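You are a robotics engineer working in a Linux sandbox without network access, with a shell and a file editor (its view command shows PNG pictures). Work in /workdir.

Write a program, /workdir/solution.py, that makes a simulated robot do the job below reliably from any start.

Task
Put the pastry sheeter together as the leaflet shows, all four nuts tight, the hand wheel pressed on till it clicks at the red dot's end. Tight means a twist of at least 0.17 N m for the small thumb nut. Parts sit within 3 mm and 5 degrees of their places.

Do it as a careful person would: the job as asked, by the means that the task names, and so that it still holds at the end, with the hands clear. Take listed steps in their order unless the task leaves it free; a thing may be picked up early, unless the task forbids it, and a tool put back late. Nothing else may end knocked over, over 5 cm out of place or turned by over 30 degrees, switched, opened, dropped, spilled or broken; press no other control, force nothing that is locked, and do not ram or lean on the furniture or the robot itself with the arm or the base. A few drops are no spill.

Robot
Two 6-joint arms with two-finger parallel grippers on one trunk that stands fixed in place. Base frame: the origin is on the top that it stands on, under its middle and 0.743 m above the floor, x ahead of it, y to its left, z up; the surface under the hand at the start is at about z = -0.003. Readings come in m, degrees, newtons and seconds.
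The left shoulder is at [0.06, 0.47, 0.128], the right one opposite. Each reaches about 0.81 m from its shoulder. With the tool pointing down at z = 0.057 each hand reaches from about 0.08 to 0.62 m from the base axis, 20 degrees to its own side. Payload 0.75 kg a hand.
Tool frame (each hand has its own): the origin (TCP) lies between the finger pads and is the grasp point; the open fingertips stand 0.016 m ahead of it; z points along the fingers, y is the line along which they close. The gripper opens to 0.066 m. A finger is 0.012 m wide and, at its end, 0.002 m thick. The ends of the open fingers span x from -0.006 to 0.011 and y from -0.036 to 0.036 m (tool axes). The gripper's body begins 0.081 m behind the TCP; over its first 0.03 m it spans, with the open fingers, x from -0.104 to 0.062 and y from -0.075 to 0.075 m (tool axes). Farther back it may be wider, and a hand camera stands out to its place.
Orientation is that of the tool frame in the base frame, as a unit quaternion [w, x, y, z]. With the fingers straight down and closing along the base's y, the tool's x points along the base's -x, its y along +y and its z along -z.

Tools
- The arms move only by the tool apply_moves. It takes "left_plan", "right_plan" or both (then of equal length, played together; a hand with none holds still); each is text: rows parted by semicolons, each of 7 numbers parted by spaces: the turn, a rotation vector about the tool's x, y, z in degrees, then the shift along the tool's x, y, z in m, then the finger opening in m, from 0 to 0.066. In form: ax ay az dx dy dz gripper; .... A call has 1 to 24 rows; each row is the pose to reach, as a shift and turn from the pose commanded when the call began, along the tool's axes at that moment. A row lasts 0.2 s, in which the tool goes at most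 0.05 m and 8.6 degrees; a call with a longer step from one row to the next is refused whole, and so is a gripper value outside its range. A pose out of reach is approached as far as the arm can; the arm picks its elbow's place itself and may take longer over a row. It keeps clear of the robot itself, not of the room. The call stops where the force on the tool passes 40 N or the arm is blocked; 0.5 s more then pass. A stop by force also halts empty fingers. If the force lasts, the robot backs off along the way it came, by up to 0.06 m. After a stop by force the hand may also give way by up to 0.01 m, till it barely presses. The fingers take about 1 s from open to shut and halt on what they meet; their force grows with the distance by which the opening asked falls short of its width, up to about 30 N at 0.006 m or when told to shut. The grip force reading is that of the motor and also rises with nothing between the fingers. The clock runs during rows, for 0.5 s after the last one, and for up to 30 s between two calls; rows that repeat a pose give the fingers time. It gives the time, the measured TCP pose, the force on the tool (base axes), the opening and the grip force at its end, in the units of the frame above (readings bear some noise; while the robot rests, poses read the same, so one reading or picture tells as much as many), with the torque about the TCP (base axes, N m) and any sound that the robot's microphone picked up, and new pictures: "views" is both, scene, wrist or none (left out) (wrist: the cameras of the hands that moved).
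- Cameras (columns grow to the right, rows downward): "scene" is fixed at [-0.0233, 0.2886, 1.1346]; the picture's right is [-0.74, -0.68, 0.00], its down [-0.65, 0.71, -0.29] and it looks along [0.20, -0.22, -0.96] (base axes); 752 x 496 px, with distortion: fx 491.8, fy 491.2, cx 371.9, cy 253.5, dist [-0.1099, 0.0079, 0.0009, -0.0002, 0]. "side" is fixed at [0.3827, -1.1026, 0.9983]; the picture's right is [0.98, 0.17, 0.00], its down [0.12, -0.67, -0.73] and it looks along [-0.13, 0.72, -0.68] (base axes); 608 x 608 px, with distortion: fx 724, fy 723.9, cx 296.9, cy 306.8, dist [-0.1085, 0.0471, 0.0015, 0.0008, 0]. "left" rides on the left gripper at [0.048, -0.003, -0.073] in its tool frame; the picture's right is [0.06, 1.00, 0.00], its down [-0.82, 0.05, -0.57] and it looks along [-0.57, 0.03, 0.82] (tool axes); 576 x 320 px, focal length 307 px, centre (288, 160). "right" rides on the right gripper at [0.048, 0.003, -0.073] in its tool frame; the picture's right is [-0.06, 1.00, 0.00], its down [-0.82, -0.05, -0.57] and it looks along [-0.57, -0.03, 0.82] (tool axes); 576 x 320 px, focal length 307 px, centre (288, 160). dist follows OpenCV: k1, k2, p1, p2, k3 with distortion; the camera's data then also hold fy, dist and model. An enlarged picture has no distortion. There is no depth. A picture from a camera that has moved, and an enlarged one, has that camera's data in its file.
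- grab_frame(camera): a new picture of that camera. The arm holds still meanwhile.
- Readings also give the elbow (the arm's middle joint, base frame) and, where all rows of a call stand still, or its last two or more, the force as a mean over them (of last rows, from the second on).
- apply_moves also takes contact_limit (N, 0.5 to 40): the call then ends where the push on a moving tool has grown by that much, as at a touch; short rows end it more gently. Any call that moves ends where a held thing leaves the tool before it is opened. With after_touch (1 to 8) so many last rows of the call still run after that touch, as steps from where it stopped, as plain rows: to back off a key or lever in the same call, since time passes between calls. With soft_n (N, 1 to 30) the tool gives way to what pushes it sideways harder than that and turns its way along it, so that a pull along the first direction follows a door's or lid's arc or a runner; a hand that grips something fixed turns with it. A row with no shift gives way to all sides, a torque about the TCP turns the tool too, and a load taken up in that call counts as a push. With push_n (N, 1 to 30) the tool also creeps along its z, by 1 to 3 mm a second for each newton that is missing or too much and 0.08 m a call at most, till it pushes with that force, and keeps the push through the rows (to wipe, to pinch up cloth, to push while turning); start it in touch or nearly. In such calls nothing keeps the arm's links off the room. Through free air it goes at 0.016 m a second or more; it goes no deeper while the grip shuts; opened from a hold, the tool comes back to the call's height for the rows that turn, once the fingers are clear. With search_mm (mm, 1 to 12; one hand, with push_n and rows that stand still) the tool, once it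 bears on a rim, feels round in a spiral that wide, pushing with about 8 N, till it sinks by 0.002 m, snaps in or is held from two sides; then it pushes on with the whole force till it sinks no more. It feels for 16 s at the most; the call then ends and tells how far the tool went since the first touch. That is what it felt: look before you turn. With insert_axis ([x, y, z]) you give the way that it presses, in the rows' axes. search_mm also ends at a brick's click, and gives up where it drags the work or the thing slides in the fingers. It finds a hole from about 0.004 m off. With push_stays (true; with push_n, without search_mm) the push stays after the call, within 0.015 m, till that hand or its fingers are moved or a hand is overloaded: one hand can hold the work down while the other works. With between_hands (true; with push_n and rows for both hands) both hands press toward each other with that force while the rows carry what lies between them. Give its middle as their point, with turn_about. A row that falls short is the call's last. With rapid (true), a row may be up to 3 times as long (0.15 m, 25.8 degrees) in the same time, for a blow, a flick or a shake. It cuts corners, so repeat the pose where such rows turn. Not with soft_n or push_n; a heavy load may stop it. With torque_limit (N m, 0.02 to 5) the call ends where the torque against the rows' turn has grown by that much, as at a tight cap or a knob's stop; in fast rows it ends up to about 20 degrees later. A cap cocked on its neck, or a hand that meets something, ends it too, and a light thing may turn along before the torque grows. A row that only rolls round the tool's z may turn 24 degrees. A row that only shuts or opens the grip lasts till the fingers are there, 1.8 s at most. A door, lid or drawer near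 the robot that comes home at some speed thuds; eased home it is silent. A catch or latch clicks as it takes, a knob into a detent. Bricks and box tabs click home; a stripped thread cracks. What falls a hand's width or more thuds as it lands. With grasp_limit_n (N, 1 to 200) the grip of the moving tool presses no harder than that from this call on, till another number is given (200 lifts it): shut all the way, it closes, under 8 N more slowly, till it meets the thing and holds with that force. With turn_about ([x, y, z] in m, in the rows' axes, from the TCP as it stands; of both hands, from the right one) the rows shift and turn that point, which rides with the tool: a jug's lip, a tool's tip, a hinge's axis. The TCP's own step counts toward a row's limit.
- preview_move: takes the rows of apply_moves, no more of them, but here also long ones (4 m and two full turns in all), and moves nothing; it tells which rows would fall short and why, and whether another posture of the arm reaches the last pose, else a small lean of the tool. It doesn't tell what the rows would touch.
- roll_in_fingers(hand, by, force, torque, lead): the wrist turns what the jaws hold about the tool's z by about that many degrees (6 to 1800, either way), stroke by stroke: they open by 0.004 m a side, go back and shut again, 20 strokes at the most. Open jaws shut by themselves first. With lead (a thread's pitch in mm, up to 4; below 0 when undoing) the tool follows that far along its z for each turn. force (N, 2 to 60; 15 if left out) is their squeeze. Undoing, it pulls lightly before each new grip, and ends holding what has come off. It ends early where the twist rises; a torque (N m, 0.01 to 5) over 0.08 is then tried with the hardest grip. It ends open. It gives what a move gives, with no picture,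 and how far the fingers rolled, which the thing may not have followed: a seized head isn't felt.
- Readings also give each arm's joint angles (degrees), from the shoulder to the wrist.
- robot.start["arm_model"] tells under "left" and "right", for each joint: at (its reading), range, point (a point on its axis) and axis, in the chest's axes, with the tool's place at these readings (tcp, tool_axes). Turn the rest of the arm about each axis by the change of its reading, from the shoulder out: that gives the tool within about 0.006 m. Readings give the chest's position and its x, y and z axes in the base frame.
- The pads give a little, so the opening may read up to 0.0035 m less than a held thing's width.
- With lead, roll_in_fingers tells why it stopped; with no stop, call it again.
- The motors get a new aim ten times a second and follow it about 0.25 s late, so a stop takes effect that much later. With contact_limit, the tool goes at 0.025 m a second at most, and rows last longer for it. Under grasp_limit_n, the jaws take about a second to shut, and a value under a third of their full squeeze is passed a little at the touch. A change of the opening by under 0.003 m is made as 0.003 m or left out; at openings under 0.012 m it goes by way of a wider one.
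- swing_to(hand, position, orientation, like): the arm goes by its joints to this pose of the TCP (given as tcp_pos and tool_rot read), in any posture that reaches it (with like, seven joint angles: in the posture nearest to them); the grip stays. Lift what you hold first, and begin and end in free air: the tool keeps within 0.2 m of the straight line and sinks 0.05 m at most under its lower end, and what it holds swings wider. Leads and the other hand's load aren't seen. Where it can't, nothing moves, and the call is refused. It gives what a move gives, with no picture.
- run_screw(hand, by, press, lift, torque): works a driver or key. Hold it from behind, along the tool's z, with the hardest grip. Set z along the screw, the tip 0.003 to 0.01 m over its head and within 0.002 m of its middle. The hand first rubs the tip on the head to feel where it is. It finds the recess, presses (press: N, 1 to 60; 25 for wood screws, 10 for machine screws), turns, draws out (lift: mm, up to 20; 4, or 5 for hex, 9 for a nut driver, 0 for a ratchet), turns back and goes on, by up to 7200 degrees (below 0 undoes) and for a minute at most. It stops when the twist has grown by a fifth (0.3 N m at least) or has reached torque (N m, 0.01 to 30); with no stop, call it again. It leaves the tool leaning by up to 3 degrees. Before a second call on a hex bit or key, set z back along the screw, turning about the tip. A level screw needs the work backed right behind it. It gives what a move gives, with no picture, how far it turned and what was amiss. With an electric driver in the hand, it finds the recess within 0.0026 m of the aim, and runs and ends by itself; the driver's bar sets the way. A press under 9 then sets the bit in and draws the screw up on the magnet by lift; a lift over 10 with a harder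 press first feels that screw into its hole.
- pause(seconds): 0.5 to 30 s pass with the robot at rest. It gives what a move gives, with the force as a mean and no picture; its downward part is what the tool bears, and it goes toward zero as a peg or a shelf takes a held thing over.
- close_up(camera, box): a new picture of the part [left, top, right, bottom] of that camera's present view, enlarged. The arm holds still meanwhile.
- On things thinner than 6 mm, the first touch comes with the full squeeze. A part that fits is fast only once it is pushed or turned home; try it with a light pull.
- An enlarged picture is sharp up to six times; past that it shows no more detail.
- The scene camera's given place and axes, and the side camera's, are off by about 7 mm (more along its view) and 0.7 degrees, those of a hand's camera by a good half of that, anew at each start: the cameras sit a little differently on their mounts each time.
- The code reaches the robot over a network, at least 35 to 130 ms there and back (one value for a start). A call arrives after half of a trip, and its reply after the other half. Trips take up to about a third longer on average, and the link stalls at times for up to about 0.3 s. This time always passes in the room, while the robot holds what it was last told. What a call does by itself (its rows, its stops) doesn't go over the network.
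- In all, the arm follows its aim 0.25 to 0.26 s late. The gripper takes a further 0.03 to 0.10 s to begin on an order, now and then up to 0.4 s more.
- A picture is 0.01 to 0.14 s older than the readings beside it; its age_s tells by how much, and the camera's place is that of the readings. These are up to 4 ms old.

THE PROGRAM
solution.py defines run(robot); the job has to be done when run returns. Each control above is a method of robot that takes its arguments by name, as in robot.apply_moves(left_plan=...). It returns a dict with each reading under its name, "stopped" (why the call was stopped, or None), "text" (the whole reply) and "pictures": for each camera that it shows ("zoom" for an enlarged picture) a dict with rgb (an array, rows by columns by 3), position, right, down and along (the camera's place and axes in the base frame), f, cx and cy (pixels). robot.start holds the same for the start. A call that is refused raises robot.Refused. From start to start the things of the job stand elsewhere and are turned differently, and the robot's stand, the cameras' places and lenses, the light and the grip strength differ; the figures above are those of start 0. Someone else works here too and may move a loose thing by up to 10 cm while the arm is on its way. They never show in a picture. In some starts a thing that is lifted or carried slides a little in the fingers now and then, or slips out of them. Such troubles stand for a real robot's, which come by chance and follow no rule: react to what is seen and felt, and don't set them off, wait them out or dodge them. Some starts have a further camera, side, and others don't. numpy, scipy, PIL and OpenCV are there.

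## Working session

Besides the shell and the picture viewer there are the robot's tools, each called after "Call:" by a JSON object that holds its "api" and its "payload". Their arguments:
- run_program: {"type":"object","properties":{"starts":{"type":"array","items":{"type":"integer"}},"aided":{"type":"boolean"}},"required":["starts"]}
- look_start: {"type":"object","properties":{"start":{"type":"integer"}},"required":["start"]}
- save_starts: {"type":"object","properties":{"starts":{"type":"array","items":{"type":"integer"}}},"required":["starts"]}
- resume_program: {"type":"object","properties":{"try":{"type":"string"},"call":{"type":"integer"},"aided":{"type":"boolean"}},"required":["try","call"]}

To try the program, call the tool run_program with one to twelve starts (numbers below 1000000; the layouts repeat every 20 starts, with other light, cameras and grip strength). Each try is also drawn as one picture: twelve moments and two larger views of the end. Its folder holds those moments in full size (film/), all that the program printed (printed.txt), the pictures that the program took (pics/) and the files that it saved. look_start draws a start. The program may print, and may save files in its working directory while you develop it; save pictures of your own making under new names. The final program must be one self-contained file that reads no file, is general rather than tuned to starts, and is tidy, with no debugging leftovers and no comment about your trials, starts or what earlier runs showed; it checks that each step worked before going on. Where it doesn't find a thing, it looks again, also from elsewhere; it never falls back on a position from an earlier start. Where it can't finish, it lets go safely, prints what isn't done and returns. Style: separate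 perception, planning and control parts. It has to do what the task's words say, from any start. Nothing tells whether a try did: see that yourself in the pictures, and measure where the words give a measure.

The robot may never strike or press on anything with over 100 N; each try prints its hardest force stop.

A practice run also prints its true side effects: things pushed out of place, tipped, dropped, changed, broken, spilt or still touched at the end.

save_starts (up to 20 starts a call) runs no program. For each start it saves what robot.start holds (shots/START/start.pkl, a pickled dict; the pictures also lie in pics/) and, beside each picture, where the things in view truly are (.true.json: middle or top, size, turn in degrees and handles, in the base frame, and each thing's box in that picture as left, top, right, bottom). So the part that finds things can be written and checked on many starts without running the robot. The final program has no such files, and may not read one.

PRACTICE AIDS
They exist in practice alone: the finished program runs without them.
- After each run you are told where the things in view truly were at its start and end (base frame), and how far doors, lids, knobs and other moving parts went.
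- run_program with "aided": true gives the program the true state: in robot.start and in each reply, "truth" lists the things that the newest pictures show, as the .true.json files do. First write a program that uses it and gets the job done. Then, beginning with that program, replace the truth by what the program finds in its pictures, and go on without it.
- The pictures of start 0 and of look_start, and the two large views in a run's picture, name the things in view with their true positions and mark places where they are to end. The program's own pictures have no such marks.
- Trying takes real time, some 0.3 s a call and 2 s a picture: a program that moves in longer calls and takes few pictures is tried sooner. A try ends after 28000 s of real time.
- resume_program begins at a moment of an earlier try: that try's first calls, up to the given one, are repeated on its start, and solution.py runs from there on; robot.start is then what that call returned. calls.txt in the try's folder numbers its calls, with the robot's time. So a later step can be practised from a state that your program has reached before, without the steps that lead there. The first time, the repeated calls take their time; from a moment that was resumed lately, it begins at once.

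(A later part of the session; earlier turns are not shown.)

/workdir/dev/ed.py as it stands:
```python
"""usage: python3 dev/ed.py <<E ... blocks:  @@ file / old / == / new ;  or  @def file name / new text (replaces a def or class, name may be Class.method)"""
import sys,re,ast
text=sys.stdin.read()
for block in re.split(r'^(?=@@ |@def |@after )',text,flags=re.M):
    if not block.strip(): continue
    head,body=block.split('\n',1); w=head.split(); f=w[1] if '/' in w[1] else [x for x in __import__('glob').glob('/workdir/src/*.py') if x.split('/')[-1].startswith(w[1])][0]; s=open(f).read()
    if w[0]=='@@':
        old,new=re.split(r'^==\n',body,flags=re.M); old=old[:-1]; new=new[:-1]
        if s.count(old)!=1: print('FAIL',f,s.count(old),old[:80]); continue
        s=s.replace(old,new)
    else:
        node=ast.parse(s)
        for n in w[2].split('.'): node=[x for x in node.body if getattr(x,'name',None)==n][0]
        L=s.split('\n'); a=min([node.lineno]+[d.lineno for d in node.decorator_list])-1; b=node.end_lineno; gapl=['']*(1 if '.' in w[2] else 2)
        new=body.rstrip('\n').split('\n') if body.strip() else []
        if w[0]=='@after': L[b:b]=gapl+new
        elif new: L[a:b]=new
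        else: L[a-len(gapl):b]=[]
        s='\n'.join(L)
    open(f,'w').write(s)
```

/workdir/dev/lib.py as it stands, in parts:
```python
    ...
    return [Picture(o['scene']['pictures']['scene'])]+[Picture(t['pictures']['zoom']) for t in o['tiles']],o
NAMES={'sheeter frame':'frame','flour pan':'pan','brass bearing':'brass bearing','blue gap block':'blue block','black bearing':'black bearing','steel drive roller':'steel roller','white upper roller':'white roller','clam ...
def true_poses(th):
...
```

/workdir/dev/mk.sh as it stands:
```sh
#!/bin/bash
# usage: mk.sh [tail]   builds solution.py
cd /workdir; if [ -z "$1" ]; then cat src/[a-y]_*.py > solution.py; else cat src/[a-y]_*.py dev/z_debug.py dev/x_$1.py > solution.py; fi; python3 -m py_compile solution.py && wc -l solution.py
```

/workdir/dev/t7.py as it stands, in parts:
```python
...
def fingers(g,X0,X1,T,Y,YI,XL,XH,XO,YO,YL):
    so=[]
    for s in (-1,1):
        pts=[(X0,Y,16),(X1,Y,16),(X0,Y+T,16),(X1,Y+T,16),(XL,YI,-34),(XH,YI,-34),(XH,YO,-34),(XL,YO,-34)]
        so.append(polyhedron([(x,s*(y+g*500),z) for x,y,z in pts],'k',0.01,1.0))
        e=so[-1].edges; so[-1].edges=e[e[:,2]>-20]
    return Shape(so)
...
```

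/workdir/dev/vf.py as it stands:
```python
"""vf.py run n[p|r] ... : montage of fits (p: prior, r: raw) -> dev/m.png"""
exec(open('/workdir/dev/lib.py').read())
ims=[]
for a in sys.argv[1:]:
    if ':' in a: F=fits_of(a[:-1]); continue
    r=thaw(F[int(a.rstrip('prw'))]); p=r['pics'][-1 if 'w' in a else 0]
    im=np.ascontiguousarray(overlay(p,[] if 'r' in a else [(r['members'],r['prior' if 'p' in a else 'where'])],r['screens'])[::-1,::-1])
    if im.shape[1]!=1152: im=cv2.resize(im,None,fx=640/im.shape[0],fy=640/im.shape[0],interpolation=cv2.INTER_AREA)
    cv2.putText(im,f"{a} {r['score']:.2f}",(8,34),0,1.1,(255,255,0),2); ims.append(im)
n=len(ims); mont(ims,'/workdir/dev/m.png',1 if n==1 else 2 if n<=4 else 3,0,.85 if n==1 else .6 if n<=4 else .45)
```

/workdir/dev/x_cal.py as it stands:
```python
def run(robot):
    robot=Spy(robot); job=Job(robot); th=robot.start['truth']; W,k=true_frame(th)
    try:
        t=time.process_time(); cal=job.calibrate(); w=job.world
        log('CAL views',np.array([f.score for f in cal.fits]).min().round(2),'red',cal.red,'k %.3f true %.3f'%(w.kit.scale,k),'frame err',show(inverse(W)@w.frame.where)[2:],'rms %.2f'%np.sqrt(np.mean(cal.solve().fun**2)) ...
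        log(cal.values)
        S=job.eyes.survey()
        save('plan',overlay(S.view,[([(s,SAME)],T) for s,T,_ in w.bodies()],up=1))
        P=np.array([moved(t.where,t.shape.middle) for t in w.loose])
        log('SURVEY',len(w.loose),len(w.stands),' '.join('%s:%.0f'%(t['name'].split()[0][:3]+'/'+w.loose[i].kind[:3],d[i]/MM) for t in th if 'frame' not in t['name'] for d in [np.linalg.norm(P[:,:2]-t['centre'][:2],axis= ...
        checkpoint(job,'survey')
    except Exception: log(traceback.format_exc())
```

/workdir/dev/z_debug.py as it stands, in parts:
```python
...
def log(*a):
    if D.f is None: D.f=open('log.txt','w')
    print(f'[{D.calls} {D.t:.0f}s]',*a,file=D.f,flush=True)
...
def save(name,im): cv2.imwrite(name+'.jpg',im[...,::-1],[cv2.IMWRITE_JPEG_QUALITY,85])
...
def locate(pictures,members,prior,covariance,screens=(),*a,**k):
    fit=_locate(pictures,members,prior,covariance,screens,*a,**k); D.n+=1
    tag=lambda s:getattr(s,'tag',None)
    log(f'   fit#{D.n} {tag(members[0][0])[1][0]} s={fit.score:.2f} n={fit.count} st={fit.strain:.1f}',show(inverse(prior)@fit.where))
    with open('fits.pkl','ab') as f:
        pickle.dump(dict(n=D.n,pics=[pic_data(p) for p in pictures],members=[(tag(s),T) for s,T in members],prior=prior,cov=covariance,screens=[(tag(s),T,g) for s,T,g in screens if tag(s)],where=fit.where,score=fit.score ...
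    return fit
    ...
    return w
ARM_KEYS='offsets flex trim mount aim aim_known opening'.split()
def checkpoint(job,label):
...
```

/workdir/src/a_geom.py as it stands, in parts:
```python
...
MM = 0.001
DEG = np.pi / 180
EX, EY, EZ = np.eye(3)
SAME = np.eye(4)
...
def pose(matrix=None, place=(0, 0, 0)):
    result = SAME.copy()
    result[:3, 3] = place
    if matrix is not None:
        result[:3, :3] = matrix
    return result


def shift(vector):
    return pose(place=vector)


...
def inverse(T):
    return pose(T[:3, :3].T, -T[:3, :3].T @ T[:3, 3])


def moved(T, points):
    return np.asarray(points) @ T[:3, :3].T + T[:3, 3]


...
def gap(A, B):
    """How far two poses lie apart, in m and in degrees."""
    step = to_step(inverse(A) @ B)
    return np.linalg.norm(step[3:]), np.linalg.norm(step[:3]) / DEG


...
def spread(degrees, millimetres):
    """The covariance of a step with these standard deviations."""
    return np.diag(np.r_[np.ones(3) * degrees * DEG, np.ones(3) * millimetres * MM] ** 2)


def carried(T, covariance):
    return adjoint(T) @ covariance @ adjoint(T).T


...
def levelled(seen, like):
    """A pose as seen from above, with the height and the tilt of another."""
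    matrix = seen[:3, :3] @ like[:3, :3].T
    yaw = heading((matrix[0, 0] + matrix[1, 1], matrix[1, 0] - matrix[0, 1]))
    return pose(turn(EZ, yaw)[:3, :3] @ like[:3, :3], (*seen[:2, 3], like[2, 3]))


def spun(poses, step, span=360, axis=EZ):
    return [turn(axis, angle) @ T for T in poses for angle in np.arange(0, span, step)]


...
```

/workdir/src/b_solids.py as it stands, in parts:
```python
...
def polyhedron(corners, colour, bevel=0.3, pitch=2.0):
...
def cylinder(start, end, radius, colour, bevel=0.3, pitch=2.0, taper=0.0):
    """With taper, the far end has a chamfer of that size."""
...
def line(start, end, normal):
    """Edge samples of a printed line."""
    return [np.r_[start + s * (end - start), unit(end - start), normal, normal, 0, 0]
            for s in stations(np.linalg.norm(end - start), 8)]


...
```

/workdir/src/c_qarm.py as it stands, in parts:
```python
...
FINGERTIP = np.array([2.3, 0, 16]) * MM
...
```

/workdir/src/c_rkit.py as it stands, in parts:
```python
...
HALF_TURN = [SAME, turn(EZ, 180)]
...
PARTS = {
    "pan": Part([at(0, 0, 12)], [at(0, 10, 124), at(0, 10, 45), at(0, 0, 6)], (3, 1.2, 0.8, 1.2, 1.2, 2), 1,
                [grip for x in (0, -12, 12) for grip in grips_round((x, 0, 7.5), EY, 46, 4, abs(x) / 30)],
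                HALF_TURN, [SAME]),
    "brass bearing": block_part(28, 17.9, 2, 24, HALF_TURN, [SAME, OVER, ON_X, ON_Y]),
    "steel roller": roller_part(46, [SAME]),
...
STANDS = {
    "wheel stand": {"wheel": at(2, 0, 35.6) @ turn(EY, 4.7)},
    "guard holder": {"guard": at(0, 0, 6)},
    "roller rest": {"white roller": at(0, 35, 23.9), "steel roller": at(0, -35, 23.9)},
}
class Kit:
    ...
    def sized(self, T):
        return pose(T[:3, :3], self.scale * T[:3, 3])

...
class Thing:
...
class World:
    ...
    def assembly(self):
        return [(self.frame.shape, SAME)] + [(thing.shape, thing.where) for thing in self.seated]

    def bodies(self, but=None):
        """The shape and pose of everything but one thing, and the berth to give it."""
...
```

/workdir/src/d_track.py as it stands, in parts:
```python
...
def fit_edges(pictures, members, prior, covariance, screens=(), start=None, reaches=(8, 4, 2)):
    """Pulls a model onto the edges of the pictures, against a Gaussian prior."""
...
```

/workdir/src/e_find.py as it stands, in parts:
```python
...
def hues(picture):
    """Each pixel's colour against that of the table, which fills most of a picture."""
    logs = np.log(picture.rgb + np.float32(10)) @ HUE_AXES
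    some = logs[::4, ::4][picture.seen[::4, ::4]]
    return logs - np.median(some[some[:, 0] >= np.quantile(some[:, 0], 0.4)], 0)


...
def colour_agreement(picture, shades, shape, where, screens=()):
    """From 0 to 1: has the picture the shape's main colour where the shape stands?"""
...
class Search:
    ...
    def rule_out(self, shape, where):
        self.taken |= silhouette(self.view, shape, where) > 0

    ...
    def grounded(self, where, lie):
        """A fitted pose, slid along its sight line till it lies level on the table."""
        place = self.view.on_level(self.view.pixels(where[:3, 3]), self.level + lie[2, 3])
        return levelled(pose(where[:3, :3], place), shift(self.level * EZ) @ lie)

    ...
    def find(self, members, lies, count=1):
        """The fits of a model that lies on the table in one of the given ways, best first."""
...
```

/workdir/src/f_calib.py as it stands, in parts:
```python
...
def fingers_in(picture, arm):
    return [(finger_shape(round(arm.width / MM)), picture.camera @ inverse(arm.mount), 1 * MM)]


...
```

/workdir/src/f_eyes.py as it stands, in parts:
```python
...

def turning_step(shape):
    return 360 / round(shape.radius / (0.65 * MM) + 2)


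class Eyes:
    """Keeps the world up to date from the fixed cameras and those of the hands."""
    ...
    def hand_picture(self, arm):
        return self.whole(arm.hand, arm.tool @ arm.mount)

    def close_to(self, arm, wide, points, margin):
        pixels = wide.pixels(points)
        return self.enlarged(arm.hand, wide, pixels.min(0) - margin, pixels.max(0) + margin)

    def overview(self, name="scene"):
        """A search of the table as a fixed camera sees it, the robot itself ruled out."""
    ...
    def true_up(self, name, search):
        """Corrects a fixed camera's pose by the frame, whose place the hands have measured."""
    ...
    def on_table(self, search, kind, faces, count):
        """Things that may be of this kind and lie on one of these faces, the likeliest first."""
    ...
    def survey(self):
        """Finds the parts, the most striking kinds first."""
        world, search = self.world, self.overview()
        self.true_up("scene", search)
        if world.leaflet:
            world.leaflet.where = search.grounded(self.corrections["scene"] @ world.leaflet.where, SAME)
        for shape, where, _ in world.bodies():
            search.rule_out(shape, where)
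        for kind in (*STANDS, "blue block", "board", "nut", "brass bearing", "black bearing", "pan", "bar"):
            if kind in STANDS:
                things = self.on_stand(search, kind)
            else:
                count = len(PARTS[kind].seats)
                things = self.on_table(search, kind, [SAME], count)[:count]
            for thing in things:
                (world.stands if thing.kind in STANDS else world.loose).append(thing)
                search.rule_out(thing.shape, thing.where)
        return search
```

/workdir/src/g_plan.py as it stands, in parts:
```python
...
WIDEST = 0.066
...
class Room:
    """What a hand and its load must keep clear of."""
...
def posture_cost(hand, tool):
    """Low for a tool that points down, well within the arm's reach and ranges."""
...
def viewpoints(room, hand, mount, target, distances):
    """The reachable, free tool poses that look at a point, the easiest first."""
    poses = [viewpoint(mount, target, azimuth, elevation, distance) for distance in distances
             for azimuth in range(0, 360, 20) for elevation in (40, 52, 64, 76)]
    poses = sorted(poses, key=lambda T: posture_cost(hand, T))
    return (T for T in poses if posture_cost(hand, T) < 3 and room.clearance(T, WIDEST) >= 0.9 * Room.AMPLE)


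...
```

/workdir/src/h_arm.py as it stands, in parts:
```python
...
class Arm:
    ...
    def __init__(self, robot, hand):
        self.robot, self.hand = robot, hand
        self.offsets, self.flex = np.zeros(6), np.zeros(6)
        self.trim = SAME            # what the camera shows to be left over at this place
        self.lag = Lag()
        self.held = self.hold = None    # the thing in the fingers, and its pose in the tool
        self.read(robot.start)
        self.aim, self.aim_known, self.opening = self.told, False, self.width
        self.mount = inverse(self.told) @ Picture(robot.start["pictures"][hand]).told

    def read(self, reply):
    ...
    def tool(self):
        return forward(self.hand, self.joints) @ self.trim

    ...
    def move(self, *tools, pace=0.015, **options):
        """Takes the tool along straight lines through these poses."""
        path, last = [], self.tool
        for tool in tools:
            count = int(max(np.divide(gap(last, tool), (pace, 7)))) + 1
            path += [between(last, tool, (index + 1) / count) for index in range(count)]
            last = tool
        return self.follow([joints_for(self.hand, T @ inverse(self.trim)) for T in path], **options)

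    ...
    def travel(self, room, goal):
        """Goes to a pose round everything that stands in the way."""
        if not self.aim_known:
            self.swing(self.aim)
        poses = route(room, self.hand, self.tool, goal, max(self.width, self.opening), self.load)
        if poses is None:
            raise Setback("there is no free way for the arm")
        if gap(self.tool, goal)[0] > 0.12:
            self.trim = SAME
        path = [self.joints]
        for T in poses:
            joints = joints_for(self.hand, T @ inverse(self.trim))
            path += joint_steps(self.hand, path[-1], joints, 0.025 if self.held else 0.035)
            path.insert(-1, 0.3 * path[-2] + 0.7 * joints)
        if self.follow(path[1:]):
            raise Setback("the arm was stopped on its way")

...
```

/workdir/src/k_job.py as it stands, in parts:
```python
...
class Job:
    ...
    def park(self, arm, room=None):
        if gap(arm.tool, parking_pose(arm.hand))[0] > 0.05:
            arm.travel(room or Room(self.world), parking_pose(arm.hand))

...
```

View /workdir/dev/m.png

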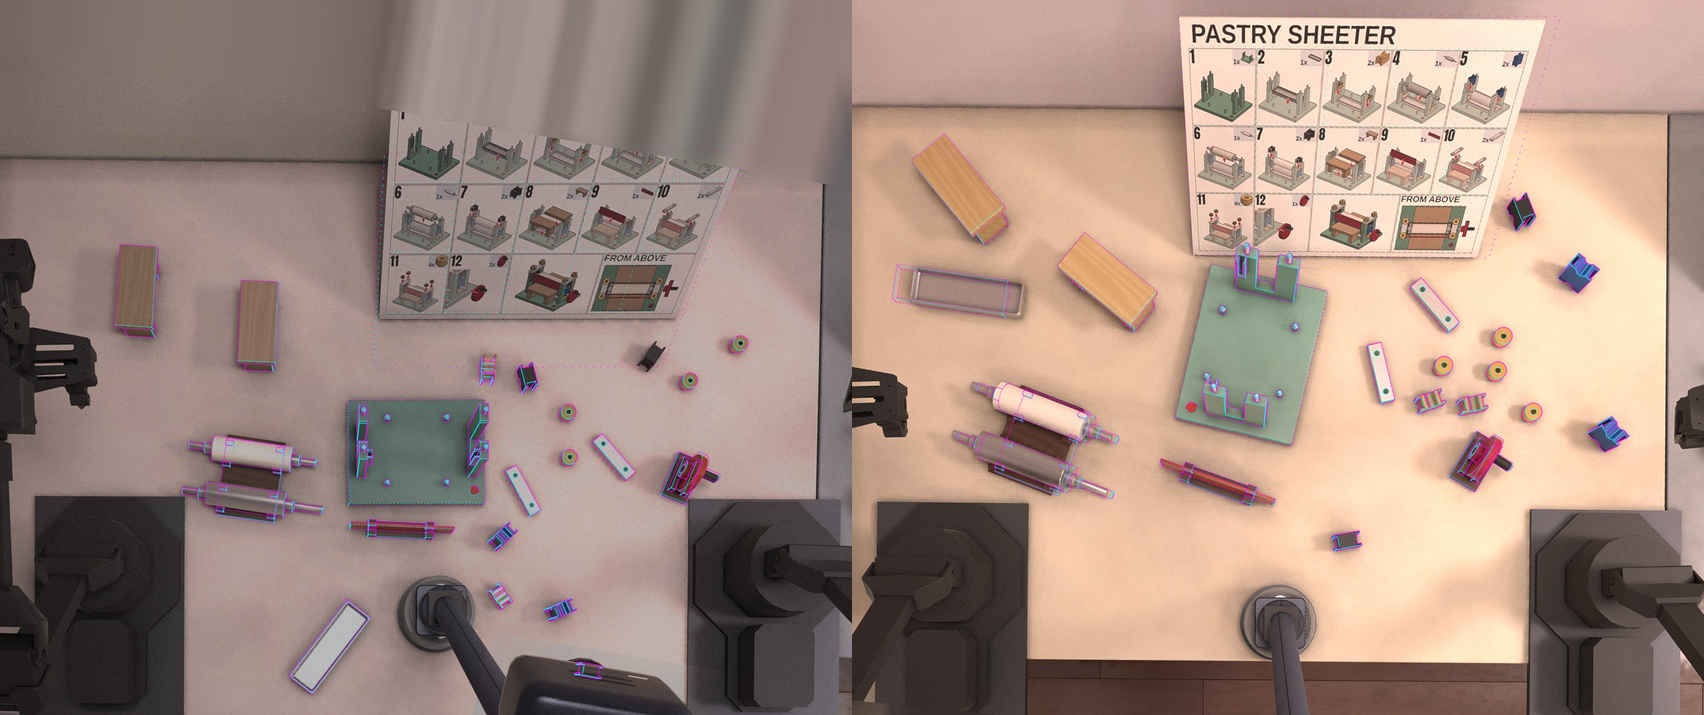

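```bash
cd /workdir && python3 - <<'E'
import re
s=open('src/f_eyes.py').read(); s=s[s.index('def turning_step'):]; open('src/f_eyes.py','w').write(s)
s=open('src/h_arm.py').read()
s=s.replace("        self.trim = SAME            # what the camera shows to be left over at this place\n","").replace(" @ self.trim","").replace(" @ inverse(self.trim)","").replace("        if gap(self.tool, goal)[0] > 0.12:\n            self.trim = SAME\n","").replace("self.told, False, self.width","self.told, False, WIDEST")
open('src/h_arm.py','w').write(s)
E
python3 dev/ed.py <<'E'
@def c_parts leaflet_solids
def leaflet_solids():
    """The leaflet leans back along x; the lower part of its printed grid serves as marks."""
    up, face = np.array([0.53, 0, 0.848]), np.array([-0.848, 0, 0.53])
    rules = [line(h * up - 209 * EY, h * up + 209 * EY, face) for h in (8, 90)]
    rules += [line(y * EY + 8 * up, y * EY + 90 * up, face) for y in (-209, -84, 42, 126, 209)]
    rules += [line(y * EY + 90 * up, y * EY + 178 * up, face) for y in (-209, -126, -42, 42, 126, 209)]
    corners = [y * EY + h * up + x * EX for y in (-218, 218) for h, x in ((0, 0), (298, 0), (0, 120))]
    return [polyhedron(corners, "white", 0.01, 8)], rules
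@@ c_qarm
(-190, 0, 700), 17, "black", pitch=8)]
==
(-190, 0, 700), 17, "black", pitch=8),
              cylinder((-190, -45, 700), (-190, 45, 700), 45, "black", pitch=20)]
@def f_eyes Eyes.survey
    def candidates(self, search, kind, count, any_face):
        """Groups of things that may hold a part of this kind, the likeliest first."""
        stand = next((name for name, parts in STANDS.items() if kind in parts), None)
        if stand and not any(thing.kind == stand for thing in self.world.stands):
            yield from self.on_stand(search, stand)
        faces = PARTS[kind].faces if any_face else PARTS[kind].faces[:1]
        for thing in self.on_table(search, kind, faces, count):
            yield [thing]

    def screens(self, picture, arm, but):
        return fingers_in(picture, arm) + [(shape, where, 0.0) for shape, where, _ in self.world.bodies(but)]

    def identify(self, arm, things):
        """Checks from some way off that a group of things stands about where it is
        thought to, and corrects its pose; gives how well the picture agrees."""
        first, wide = things[0], self.hand_picture(arm)
        margin = 0.025 * wide.f / gap(wide.camera, first.where)[0]
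        close = self.close_to(arm, wide, np.vstack([moved(t.where, t.shape.points) for t in things]), margin)
        screens = self.screens(wide, arm, first)
        members = [(thing.shape, inverse(first.where) @ thing.where) for thing in things]
        fit = locate([close], members, first.where, lying_doubt(first, 9), screens, count=6)
        correction = levelled(fit.where, first.where) @ inverse(first.where)
        for thing in things:
            thing.where, thing.doubt = correction @ thing.where, 2.0
        for thing in things[:-1]:
            around = screens + [(other.shape, other.where, 0.0) for other in things if other is not thing]
            ways = HALF_TURN if thing.kind == "steel roller" else [SAME]
            fits = [locate([close], [(thing.shape, T)], thing.where, lying_doubt(thing, 2), around) for T in ways]
            best, way = max(zip(fits, ways), key=lambda entry: entry[0].score)
            thing.where = best.where @ way
        return fit.score * colour_agreement(wide, hues(wide), first.shape, fit.where, screens)

    def sight(self, arm, thing, last=None):
        """Where a loose thing is by this arm's reckoning, from close by."""
        picture = self.hand_picture(arm)
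        screens = self.screens(picture, arm, thing)
        fit = track(picture, [(thing.shape, SAME)], thing.where, lying_doubt(thing, 3), screens, last)
        score = fit.score * colour_agreement(picture, hues(picture), thing.shape, fit.where, screens)
        return fit.where if score > 0.2 else None

    def sight_held(self, arm, picture, screens=()):
        """Measures how the thing sits in the fingers."""
        doubt = carried(inverse(arm.hold) @ shift(0.5 * FINGERTIP), spread((1.5, 3, 1.5), (2, 0.8, 2)))
        fit = track(picture, [(arm.held.shape, SAME)], arm.tool @ arm.first_hold, doubt,
                    fingers_in(picture, arm) + list(screens), arm.tool @ arm.hold)
        arm.hold = inverse(arm.tool) @ fit.where
        return fit

    def sight_frame(self, arm, picture, last=None):
        """Where the frame is by this arm's reckoning."""
        frame, screens = self.world.frame, fingers_in(picture, arm)
        if arm.held:
            screens.append((arm.held.shape, arm.tool @ arm.hold, 0.5 * MM))
        doubt = carried(inverse(frame.where) @ arm.tool, spread(0.5, 2.5))
        fit = track(picture, self.world.assembly(), frame.where, doubt, screens, last)
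        return fit.where
@def f_eyes Eyes.on_stand
    def on_stand(self, search, kind):
        """Finds a stand together with the parts that it bears; the stand comes last."""
        kit = self.world.kit
        places = {name: kit.sized(T) for name, T in {**STANDS[kind], kind: SAME}.items()}
        first = next(iter(places.values()))
        members = [(kit.shape(name), inverse(first) @ T) for name, T in places.items()]
        for fit in search.find(members, spun([first], turning_step(members[0][0])))[:2]:
            if fit.score > 0.2:
                where = search.grounded(fit.where @ inverse(first), SAME)
                yield [Thing(name, kit.shape(name), where @ T) for name, T in places.items()]
@after f_eyes turning_step
def lying_doubt(thing, millimetres):
    """The covariance of a thing on the table whose place is known this well."""
    degrees = min(7, 0.7 * millimetres * MM / thing.shape.radius / DEG)
    doubt = carried(pose(thing.where[:3, :3].T), spread((0.7, 0.7, degrees), (millimetres, millimetres, 1.5)))
    return doubt + spread({"wheel": (8, 4, 0), "guard": (3, 0, 0)}.get(thing.kind, 0), 0)
@after d_track locate
def track(picture, members, prior, covariance, screens, last=None):
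    """Like locate, but the pose in which the model was last seen gets a try as well."""
    fits = [locate([picture], members, prior, covariance, screens)]
    if last is not None:
        fits.append(fit_edges([picture], members, prior, covariance, screens, last, (6, 3, 2)))
    return max(fits, key=lambda fit: fit.score - 0.002 * fit.strain ** 2)
@@ h_arm
        self.held = self.hold = None    # the thing in the fingers, and its pose in the tool
==
        self.held = None
        self.first_hold = self.hold = None  # its pose in the tool when it was gripped, and now
@after k_job Job.calibrate
    def aloft(self):
        """The room for a hand that keeps above whatever may lie on the table."""
        room = Room(self.world, margin=0.005)
        room.level += 0.06
        return room

    def use(self, hand):
        for other in self.arms.values():
            if other.hand != hand:
                self.park(other)
        return self.arms[hand]

    def look_at(self, point, distances, count=2):
        """Brings a hand's camera to bear on a point, from another side each time."""
        room = self.aloft()
        options = [(posture_cost(hand, T), hand, T) for hand, arm in self.arms.items()
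                   for T in itertools.islice(viewpoints(room, hand, arm.mount, point, distances), 25)]
        used = []
        for _ in range(count if options else 0):
            _, hand, tool = min(options, key=lambda option: option[0] + sum(
                np.divide(gap(self.arms[option[1]].tool, option[2]), (1, 200)))
                + sum(max(0, 3 - gap(T, option[2])[1] / 20) for T in used))
            used.append(tool)
            self.use(hand).travel(room, tool)
            yield self.arms[hand]

    def inspect(self, things):
        first = things[0]
        distances = 0.2 + first.shape.radius * np.array([0.6, 0.6]) + (0, 0.06)
        middle = np.mean([moved(thing.where, thing.shape.middle) for thing in things], 0)
        return any(self.eyes.identify(arm, things) > 0.3 for arm in self.look_at(middle, distances))

    def missing(self, kind):
        return len(PARTS[kind].seats) - sum(thing.kind == kind for thing in self.world.loose + self.world.seated)

    def take_stock(self):
        """Finds the parts that are not accounted for, the most striking kinds first."""
        world, eyes = self.world, self.eyes
        for arm in self.arms.values():
            self.park(arm)
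        search = eyes.overview()
        eyes.true_up("scene", search)
        if world.leaflet:
            world.leaflet.where = search.grounded(eyes.corrections["scene"] @ world.leaflet.where, SAME)
        for shape, where, _ in world.bodies():
            search.rule_out(shape, where)
        for kind in ("white roller", "board", "pan", "guard", "wheel", "blue block", "nut", "brass bearing",
                     "black bearing", "bar", "steel roller"):
            count = self.missing(kind)
            for things in itertools.islice(eyes.candidates(search, kind, count, False), count and count + 2):
                if self.inspect(things):
                    for thing in things:
                        (world.stands if thing.kind in STANDS else world.loose).append(thing)
                        search.rule_out(thing.shape, thing.where)
                if not self.missing(kind):
                    break
        return search
@@ dev/x_cal.py
job.eyes.survey()
==
job.take_stock()
@@ dev/z_debug.py
def world_state(w):
==
_locate2=locate
_track=track
def track(picture,members,prior,covariance,screens,last=None):
    global locate,_locate
    keep=_locate; locate=keep
    try: fit=_track(picture,members,prior,covariance,screens,last)
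    finally: locate=_locate2
    _locate=lambda *a,**k:fit
    try: return _locate2([picture],members,prior,covariance,screens)
    finally: _locate=keep
def trace(cls,name,fmt):
    fn=getattr(cls,name)
    def g(*a,**k):
        r=fn(*a,**k); log(fmt(r,*a,**k)); return r
    setattr(cls,name,g)
trace(Eyes,'identify',lambda r,s,arm,things,*a:f' IDENT {things[0].kind} {r:.2f} {things[0].where[:2,3]*1000}')
def world_state(w):
E
dev/mk.sh cal
```

```text
2021 solution.py
```

Call:
{"api": "run_program", "payload": {"starts": [20,22,23,25], "aided": true}}

```text
start 20: the program ran to its end; ended at 96 s after 62 calls; force stops 0; side effects: none; picture: runs/013_start20/film.png
truly, at the start (base frame, m): sheeter frame middle [0.304, 0.019, 0.057], turned 77.0 degrees; flour pan middle [0.368, 0.251, 0.003], turned 101.0 degrees; brass bearing middle [0.403, -0.157, 0.005], turned -148.0 degrees; brass bearing middle [0.226, -0.429, 0.005], turned -28.0 degrees; blue gap block middle [0.141, -0.154, 0.015], turned 168.0 degrees; blue gap block middle [0.263, -0.53, 0.015], turned 116.0 degrees; black bearing middle [0.543, -0.331, 0.008], turned 10.0 degrees; black bearing middle [0.407, -0.314, 0.008], turned 71.0 degrees; steel drive roller middle [0.111, 0.271, 0.019], turned -34.0 degrees; white upper roller middle [0.171, 0.242, 0.019], turned 146.0 degrees; clamp bar middle [0.307, -0.167, 0.002], turned -83.0 degrees; feed board middle [0.48, 0.247, 0.02], turned 91.0 degrees; clamp bar middle [0.461, -0.159, 0.002], turned -179.0 degrees; feed board middle [0.362, 0.475, 0.02], turned -165.0 degrees; finger guard middle [0.141, -0.023, 0.019], turned -101.0 degrees; small thumb nut middle [0.335, -0.232, 0.004], turned -125.0 degrees
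truly, at the end (base frame, m): sheeter frame middle [0.304, 0.019, 0.057], turned 77.0 degrees; flour pan middle [0.368, 0.251, 0.003], turned 101.0 degrees; brass bearing middle [0.403, -0.157, 0.005], turned -148.0 degrees; brass bearing middle [0.226, -0.429, 0.005], turned -28.0 degrees; blue gap block middle [0.141, -0.154, 0.015], turned 168.0 degrees; blue gap block middle [0.263, -0.53, 0.015], turned 116.0 degrees; black bearing middle [0.543, -0.331, 0.008], turned 10.0 degrees; black bearing middle [0.407, -0.314, 0.008], turned 71.0 degrees; steel drive roller middle [0.111, 0.271, 0.019], turned -34.0 degrees; white upper roller middle [0.171, 0.242, 0.019], turned 146.0 degrees; clamp bar middle [0.307, -0.167, 0.002], turned -83.0 degrees; feed board middle [0.48, 0.247, 0.02], turned 91.0 degrees; clamp bar middle [0.461, -0.159, 0.002], turned -179.0 degrees; feed board middle [0.362, 0.475, 0.02], turned -165.0 degrees; finger guard middle [0.141, -0.023, 0.019], turned -101.0 degrees; small thumb nut middle [0.335, -0.232, 0.004], turned -125.0 degrees

start 22: the program ran to its end; ended at 174 s after 117 calls; force stops 0; side effects: none; picture: runs/013_start22/film.png
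truly, at the start (base frame, m): sheeter frame middle [0.231, 0.03, 0.057], turned -90.0 degrees; flour pan middle [-0.048, 0.152, 0.003], turned -37.0 degrees; brass bearing middle [0.026, -0.091, 0.005], turned 126.0 degrees; brass bearing middle [0.354, -0.073, 0.005], turned -93.0 degrees; blue gap block middle [0.006, -0.174, 0.015], turned 25.0 degrees; blue gap block middle [0.109, -0.092, 0.015], turned 44.0 degrees; black bearing middle [0.337, -0.127, 0.008], turned -75.0 degrees; black bearing middle [0.367, -0.303, 0.008], turned -124.0 degrees; steel drive roller middle [0.16, 0.262, 0.019], turned -8.0 degrees; white upper roller middle [0.224, 0.262, 0.019], turned -8.0 degrees; clamp bar middle [0.178, -0.123, 0.002], turned -61.0 degrees; feed board middle [0.4, 0.254, 0.02], turned -2.0 degrees; clamp bar middle [0.226, -0.253, 0.002], turned -49.0 degrees; feed board middle [0.448, 0.424, 0.02], turned -3.0 degrees; finger guard middle [0.121, 0.051, 0.019], turned -92.0 degrees; small thumb nut middle [0.224, -0.187, 0.004], turned 40.0 degrees
truly, at the end (base frame, m): sheeter frame middle [0.231, 0.03, 0.057], turned -90.0 degrees; flour pan middle [-0.048, 0.152, 0.003], turned -37.0 degrees; brass bearing middle [0.026, -0.091, 0.005], turned 126.0 degrees; brass bearing middle [0.354, -0.073, 0.005], turned -93.0 degrees; blue gap block middle [0.006, -0.174, 0.015], turned 25.0 degrees; blue gap block middle [0.109, -0.092, 0.015], turned 44.0 degrees; black bearing middle [0.337, -0.127, 0.008], turned -75.0 degrees; black bearing middle [0.367, -0.303, 0.008], turned -124.0 degrees; steel drive roller middle [0.16, 0.262, 0.019], turned -8.0 degrees; white upper roller middle [0.224, 0.262, 0.019], turned -8.0 degrees; clamp bar middle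 [0.178, -0.123, 0.002], turned -61.0 degrees; feed board middle [0.4, 0.254, 0.02], turned -2.0 degrees; clamp bar middle [0.226, -0.253, 0.002], turned -49.0 degrees; feed board middle [0.448, 0.424, 0.02], turned -3.0 degrees; finger guard middle [0.121, 0.051, 0.019], turned -92.0 degrees; small thumb nut middle [0.224, -0.187, 0.004], turned 40.0 degrees

start 23: the program ran to its end; ended at 163 s after 114 calls; force stops 0; side effects: none; picture: runs/013_start23/film.png
truly, at the start (base frame, m): sheeter frame middle [0.384, 0.044, 0.063], turned 167.0 degrees; flour pan middle [0.469, 0.452, 0.0], turned 83.0 degrees; brass bearing middle [0.32, -0.214, 0.003], turned 20.0 degrees; brass bearing middle [0.316, -0.275, 0.003], turned -168.0 degrees; blue gap block middle [0.501, -0.42, 0.014], turned -37.0 degrees; blue gap block middle [0.273, -0.465, 0.014], turned 132.0 degrees; black bearing middle [0.592, -0.341, 0.006], turned 112.0 degrees; black bearing middle [0.118, -0.096, 0.006], turned -169.0 degrees; steel drive roller middle [0.222, 0.355, 0.019], turned 160.0 degrees; white upper roller middle [0.295, 0.339, 0.019], turned 160.0 degrees; clamp bar middle [0.361, -0.144, -0.001], turned 104.0 degrees; feed board middle [0.472, 0.244, 0.02], turned -128.0 degrees; clamp bar middle [0.46, -0.22, -0.001], turned -49.0 degrees; feed board middle [0.6, 0.452, 0.02], turned -140.0 degrees; finger guard middle [0.198, 0.088, 0.019], turned -109.0 degrees; small thumb nut middle [0.37, -0.232, 0.002], turned 96.0 degrees
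truly, at the end (base frame, m): sheeter frame middle [0.384, 0.044, 0.063], turned 167.0 degrees; flour pan middle [0.469, 0.452, 0.0], turned 83.0 degrees; brass bearing middle [0.32, -0.214, 0.003], turned 20.0 degrees; brass bearing middle [0.316, -0.275, 0.003], turned -168.0 degrees; blue gap block middle [0.501, -0.42, 0.014], turned -37.0 degrees; blue gap block middle [0.273, -0.465, 0.014], turned 132.0 degrees; black bearing middle [0.592, -0.341, 0.006], turned 112.0 degrees; black bearing middle [0.118, -0.096, 0.006], turned -169.0 degrees; steel drive roller middle [0.222, 0.355, 0.019], turned 160.0 degrees; white upper roller middle [0.295, 0.339, 0.019], turned 160.0 degrees; clamp bar middle [0.361, -0.144, -0.001], turned 104.0 degrees; feed board middle [0.472, 0.244, 0.02], turned -128.0 degrees; clamp bar middle [0.46, -0.22, -0.001], turned -49.0 degrees; feed board middle [0.6, 0.452, 0.02], turned -140.0 degrees; finger guard middle [0.198, 0.088, 0.019], turned -109.0 degrees; small thumb nut middle [0.37, -0.232, 0.002], turned 96.0 degrees

start 25: the program ran to its end; ended at 161 s after 117 calls; force stops 0; side effects: none; picture: runs/013_start25/film.png
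truly, at the start (base frame, m): sheeter frame middle [0.295, 0.031, 0.06], turned -101.0 degrees; flour pan middle [0.532, 0.327, 0.006], turned 178.0 degrees; brass bearing middle [0.041, -0.212, 0.008], turned 164.0 degrees; brass bearing middle [0.466, 0.042, 0.008], turned -6.0 degrees; blue gap block middle [0.041, -0.092, 0.018], turned -87.0 degrees; blue gap block middle [0.02, -0.322, 0.018], turned -177.0 degrees; black bearing middle [0.272, -0.178, 0.011], turned -19.0 degrees; black bearing middle [0.249, -0.405, 0.011], turned 9.0 degrees; steel drive roller middle [0.237, 0.309, 0.022], turned -21.0 degrees; white upper roller middle [0.302, 0.295, 0.022], turned 159.0 degrees; clamp bar middle [0.346, -0.155, 0.005], turned -104.0 degrees; feed board middle [0.562, 0.193, 0.023], turned 61.0 degrees; clamp bar middle [0.13, -0.197, 0.005], turned -115.0 degrees; feed board middle [0.529, 0.42, 0.023], turned -156.0 degrees; finger guard middle [0.153, 0.029, 0.022], turned -90.0 degrees; small thumb nut middle [0.272, -0.348, 0.007], turned 99.0 degrees
truly, at the end (base frame, m): sheeter frame middle [0.295, 0.031, 0.06], turned -101.0 degrees; flour pan middle [0.532, 0.327, 0.006], turned 178.0 degrees; brass bearing middle [0.041, -0.212, 0.008], turned 164.0 degrees; brass bearing middle [0.466, 0.042, 0.008], turned -6.0 degrees; blue gap block middle [0.041, -0.092, 0.018], turned -87.0 degrees; blue gap block middle [0.02, -0.322, 0.018], turned -177.0 degrees; black bearing middle [0.272, -0.178, 0.011], turned -19.0 degrees; black bearing middle [0.249, -0.405, 0.011], turned 9.0 degrees; steel drive roller middle [0.237, 0.309, 0.022], turned -21.0 degrees; white upper roller middle [0.302, 0.295, 0.022], turned 159.0 degrees; clamp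 bar middle [0.346, -0.155, 0.005], turned -104.0 degrees; feed board middle [0.562, 0.193, 0.023], turned 61.0 degrees; clamp bar middle [0.13, -0.197, 0.005], turned -115.0 degrees; feed board middle [0.529, 0.42, 0.023], turned -156.0 degrees; finger guard middle [0.153, 0.029, 0.022], turned -90.0 degrees; small thumb nut middle [0.272, -0.348, 0.007], turned 99.0 degrees
```

```bash
cd /workdir && grep -hE "CAL|SURVEY|Error|Setback|CHECKP" runs/013*/log.txt; for d in runs/013*; do grep IDENT $d/log.txt | sed 's/.*IDENT \(...\)[a-z ]*\([0-9.]*\).*/\1\2/' | tr '\n' ' '; echo; done
```

```text
[51 85s] CAL views 0.52 red [9.01 0.  ] k 0.931 true 0.937 frame err [0.59 0.79 5.72 4.06] rms 0.62 cpu 12
    raise Setback("the arm was stopped on its way")
<run_path>.Setback: the arm was stopped on its way
[52 96s] CAL views 0.46 red [0.   8.29] k 0.928 true 0.933 frame err [ 0.07 -0.7  -1.46  1.89] rms 0.58 cpu 19
[117 174s] SURVEY 19 3 flo/pan:2 bra/bra:2 bra/bra:1 blu/blu:2 blu/blu:1 bla/bla:1 bla/bla:2 ste/ste:1 whi/whi:1 cla/bar:1 fee/boa:1 cla/bar:2 fee/boa:2 fin/gua:0 sma/nut:3 cpu 41
AttributeError: 'Arm' object has no attribute 'trim'
[49 86s] CAL views 0.4 red [7.21 0.  ] k 1.078 true 1.080 frame err [ 0.07 -3.83  2.58  1.22] rms 0.67 cpu 21
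[114 163s] SURVEY 19 3 flo/pan:9 bra/bra:5 bra/bra:4 blu/blu:7 blu/blu:5 bla/bla:6 bla/bla:3 ste/ste:6 whi/whi:6 cla/bar:5 fee/boa:7 cla/bar:5 fee/boa:9 fin/gua:4 sma/nut:4 cpu 44
AttributeError: 'Arm' object has no attribute 'trim'
[50 82s] CAL views 0.48 red [0.   8.44] k 0.928 true 0.934 frame err [ 0.97  0.18 -1.53  3.96] rms 0.76 cpu 14
[117 161s] SURVEY 19 3 flo/pan:3 bra/bra:2 bra/bra:2 blu/blu:2 blu/blu:4 bla/bla:3 bla/bla:3 ste/ste:4 whi/whi:4 cla/bar:2 fee/boa:2 cla/bar:2 fee/boa:3 fin/gua:2 sma/nut:1 cpu 36
AttributeError: 'Arm' object has no attribute 'trim'

whi0.42 boa0.63 boa0.60 pan0.45 gua0.68 whe0.56 blu0.69 blu0.67 nut0.66 nut0.69 nut0.66 nut0.64 bra0.62 bra0.61 bla0.77 bla0.73 bar0.62 bar0.78 
whi0.56 boa0.56 boa0.65 pan0.44 gua0.71 whe0.42 blu0.57 blu0.59 nut0.60 nut0.57 nut0.59 nut0.59 bra0.60 bra0.54 bla0.64 bla0.70 bar0.53 bar0.63 
whi0.54 boa0.55 boa0.66 pan0.42 gua0.72 whe0.41 blu0.63 blu0.71 nut0.66 nut0.67 nut0.68 nut0.69 bra0.67 bra0.65 bla0.73 bla0.66 bar0.81 bar0.68 
```

```bash
cd /workdir && grep -h ">" runs/013_start20/log.txt | cut -c1-400 | head -3; grep -v "^ " runs/013_start20/log.txt | tail -5 | cut -c1-200; sed -n '/ fit#3[3-9]/p' runs/013_start22/log.txt; grep -h "wheel\|guard" runs/013_start2[35]/log.txt; sed -i "s/offsets flex trim mount/offsets flex mount/" dev/z_debug.py; python3 dev/vf.py 13.22: 34 40 44 13.23: 44
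```

```text
[62 96s]    > apply_moves the left upper arm leant on something, up to 22 N | stops so far: 1 | stopped in row 7 (left hand): the arm was blocked; the commanded pose is now the measured one
    return any(self.eyes.identify(arm, things) > 0.3 for arm in self.look_at(middle, distances))
  File "solution.py", line 1891, in <genexpr>
[61 85s]    fit#33 frame s=0.49 n=889 st=2.3 [ -0.16   0.19   0.88  -7.64 -14.76  -0.74]
[62 96s]    > apply_moves the left upper arm leant on something, up to 22 N | stops so far: 1 | stopped in row 7 (left hand): the arm was blocked; the commanded pose is now the measured one
[62 96s] Traceback (most recent call last):
<run_path>.Setback: the arm was stopped on its way

[62 96s]    fit#33 frame s=0.46 n=959 st=3.0 [ 0.62 -0.39  0.04 13.69  5.12 17.96]
[65 107s]    fit#34 white roller s=0.47 n=665 st=1.9 [ 1.13 -0.59 -0.68  0.59  0.81 -0.74]
[65 107s]    fit#35 white roller s=0.67 n=230 st=1.1 [-0.   -0.2   0.3   0.08  0.52 -1.43]
[65 107s]    fit#36 steel roller s=0.68 n=236 st=1.7 [-0.   -0.22  0.23  0.13  2.4  -1.58]
[65 107s]    fit#37 steel roller s=0.62 n=224 st=1.7 [-0.   -0.15  0.26  0.11  2.44 -1.68]
[68 111s]    fit#38 board s=0.64 n=172 st=1.6 [-0.28  0.49  0.02 -2.09 -0.72 -2.13]
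[71 114s]    fit#39 board s=0.61 n=170 st=2.0 [ 0.04  0.36 -0.11 -1.46 -1.42 -2.77]
[74 116s]    fit#41 guard s=0.76 n=285 st=2.2 [ -0.28   0.03  -0.04 -11.79  -4.79  -2.47]
[74 116s]    fit#42 guard s=0.87 n=109 st=1.5 [-0.33  0.02  0.01 -0.05  0.04 -2.32]
[74 116s]  IDENT guard 0.71 [201.78  86.94]
[78 125s]    fit#43 wheel s=0.48 n=372 st=1.1 [ 0.19  1.01  0.18  0.18  2.02 -1.56]
[78 125s]    fit#44 wheel s=0.44 n=143 st=1.6 [-2.6   0.22  0.52  0.42 -2.01 -1.68]
[78 125s]  IDENT wheel 0.42 [ 235.61 -285.92]
[75 108s]    fit#41 guard s=0.75 n=303 st=2.7 [-0.5  -0.04  0.25  0.16 -1.42 -4.03]
[75 108s]    fit#42 guard s=0.85 n=124 st=2.7 [-0.54 -0.03 -0.    0.02 -0.01 -3.99]
[75 108s]  IDENT guard 0.72 [153.42  27.51]
[79 116s]    fit#43 wheel s=0.48 n=370 st=1.5 [-2.68  0.06 -0.02  1.21 -2.72 -2.1 ]
[79 116s]    fit#44 wheel s=0.51 n=179 st=2.0 [-0.9   0.33  0.58  0.31  0.73 -3.04]
[79 116s]  IDENT wheel 0.41 [ 187.26 -312.58]
```

View /workdir/dev/m.png

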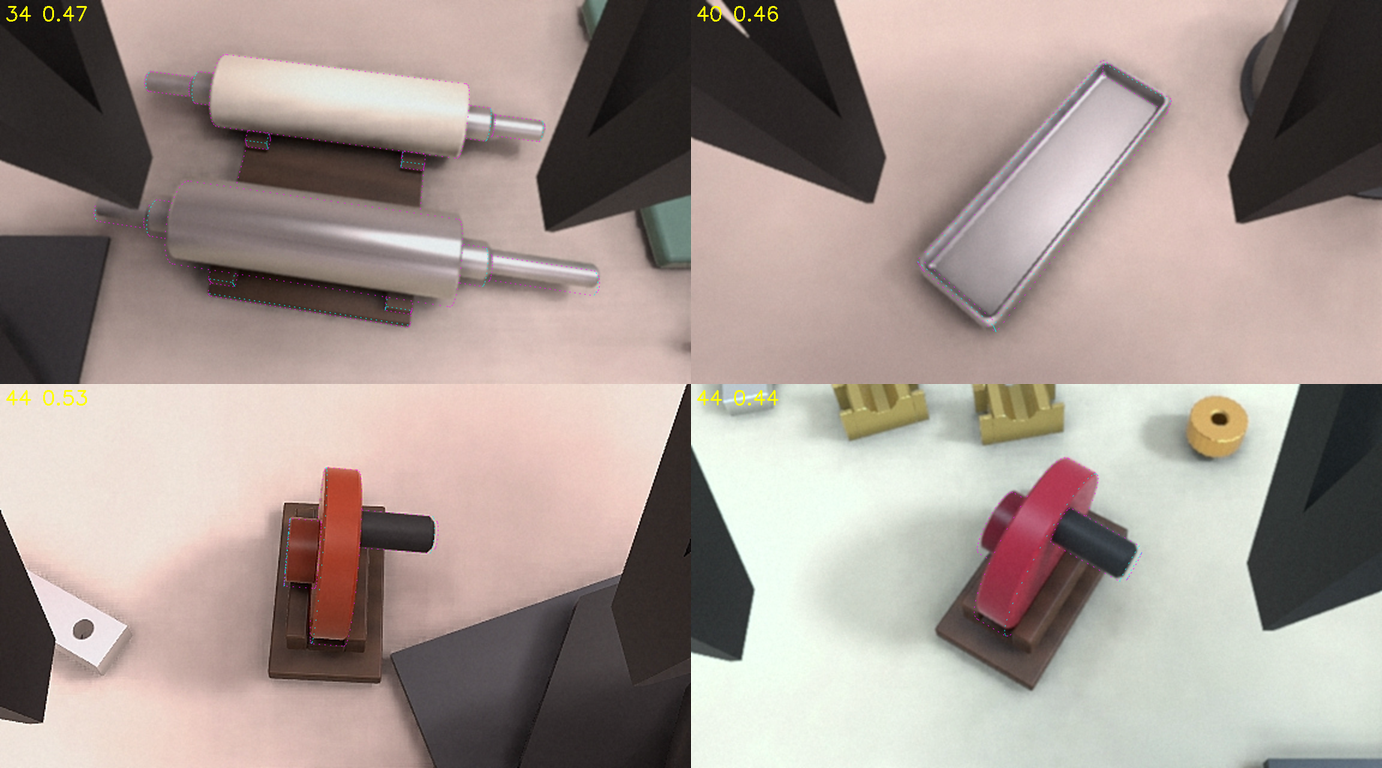

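```bash
cd /workdir && ls runs/013_start20/film | tr '\n' ' '; python3 -c "
from PIL import Image; i=Image.open('runs/013_start20/film.png'); print(i.size); w,h=i.size; i.crop((0,int(h*.55),w,h)).resize((int(w*.7),int(h*.45*.7))).save('dev/m.png')"
```

```text
00_0s.png 01_5s.png 02_21s.png 03_31s.png 04_36s.png 05_45s.png 06_59s.png 07_66s.png 08_76s.png 09_82s.png 10_96s.png 11_96s.png (1280, 1000)
```

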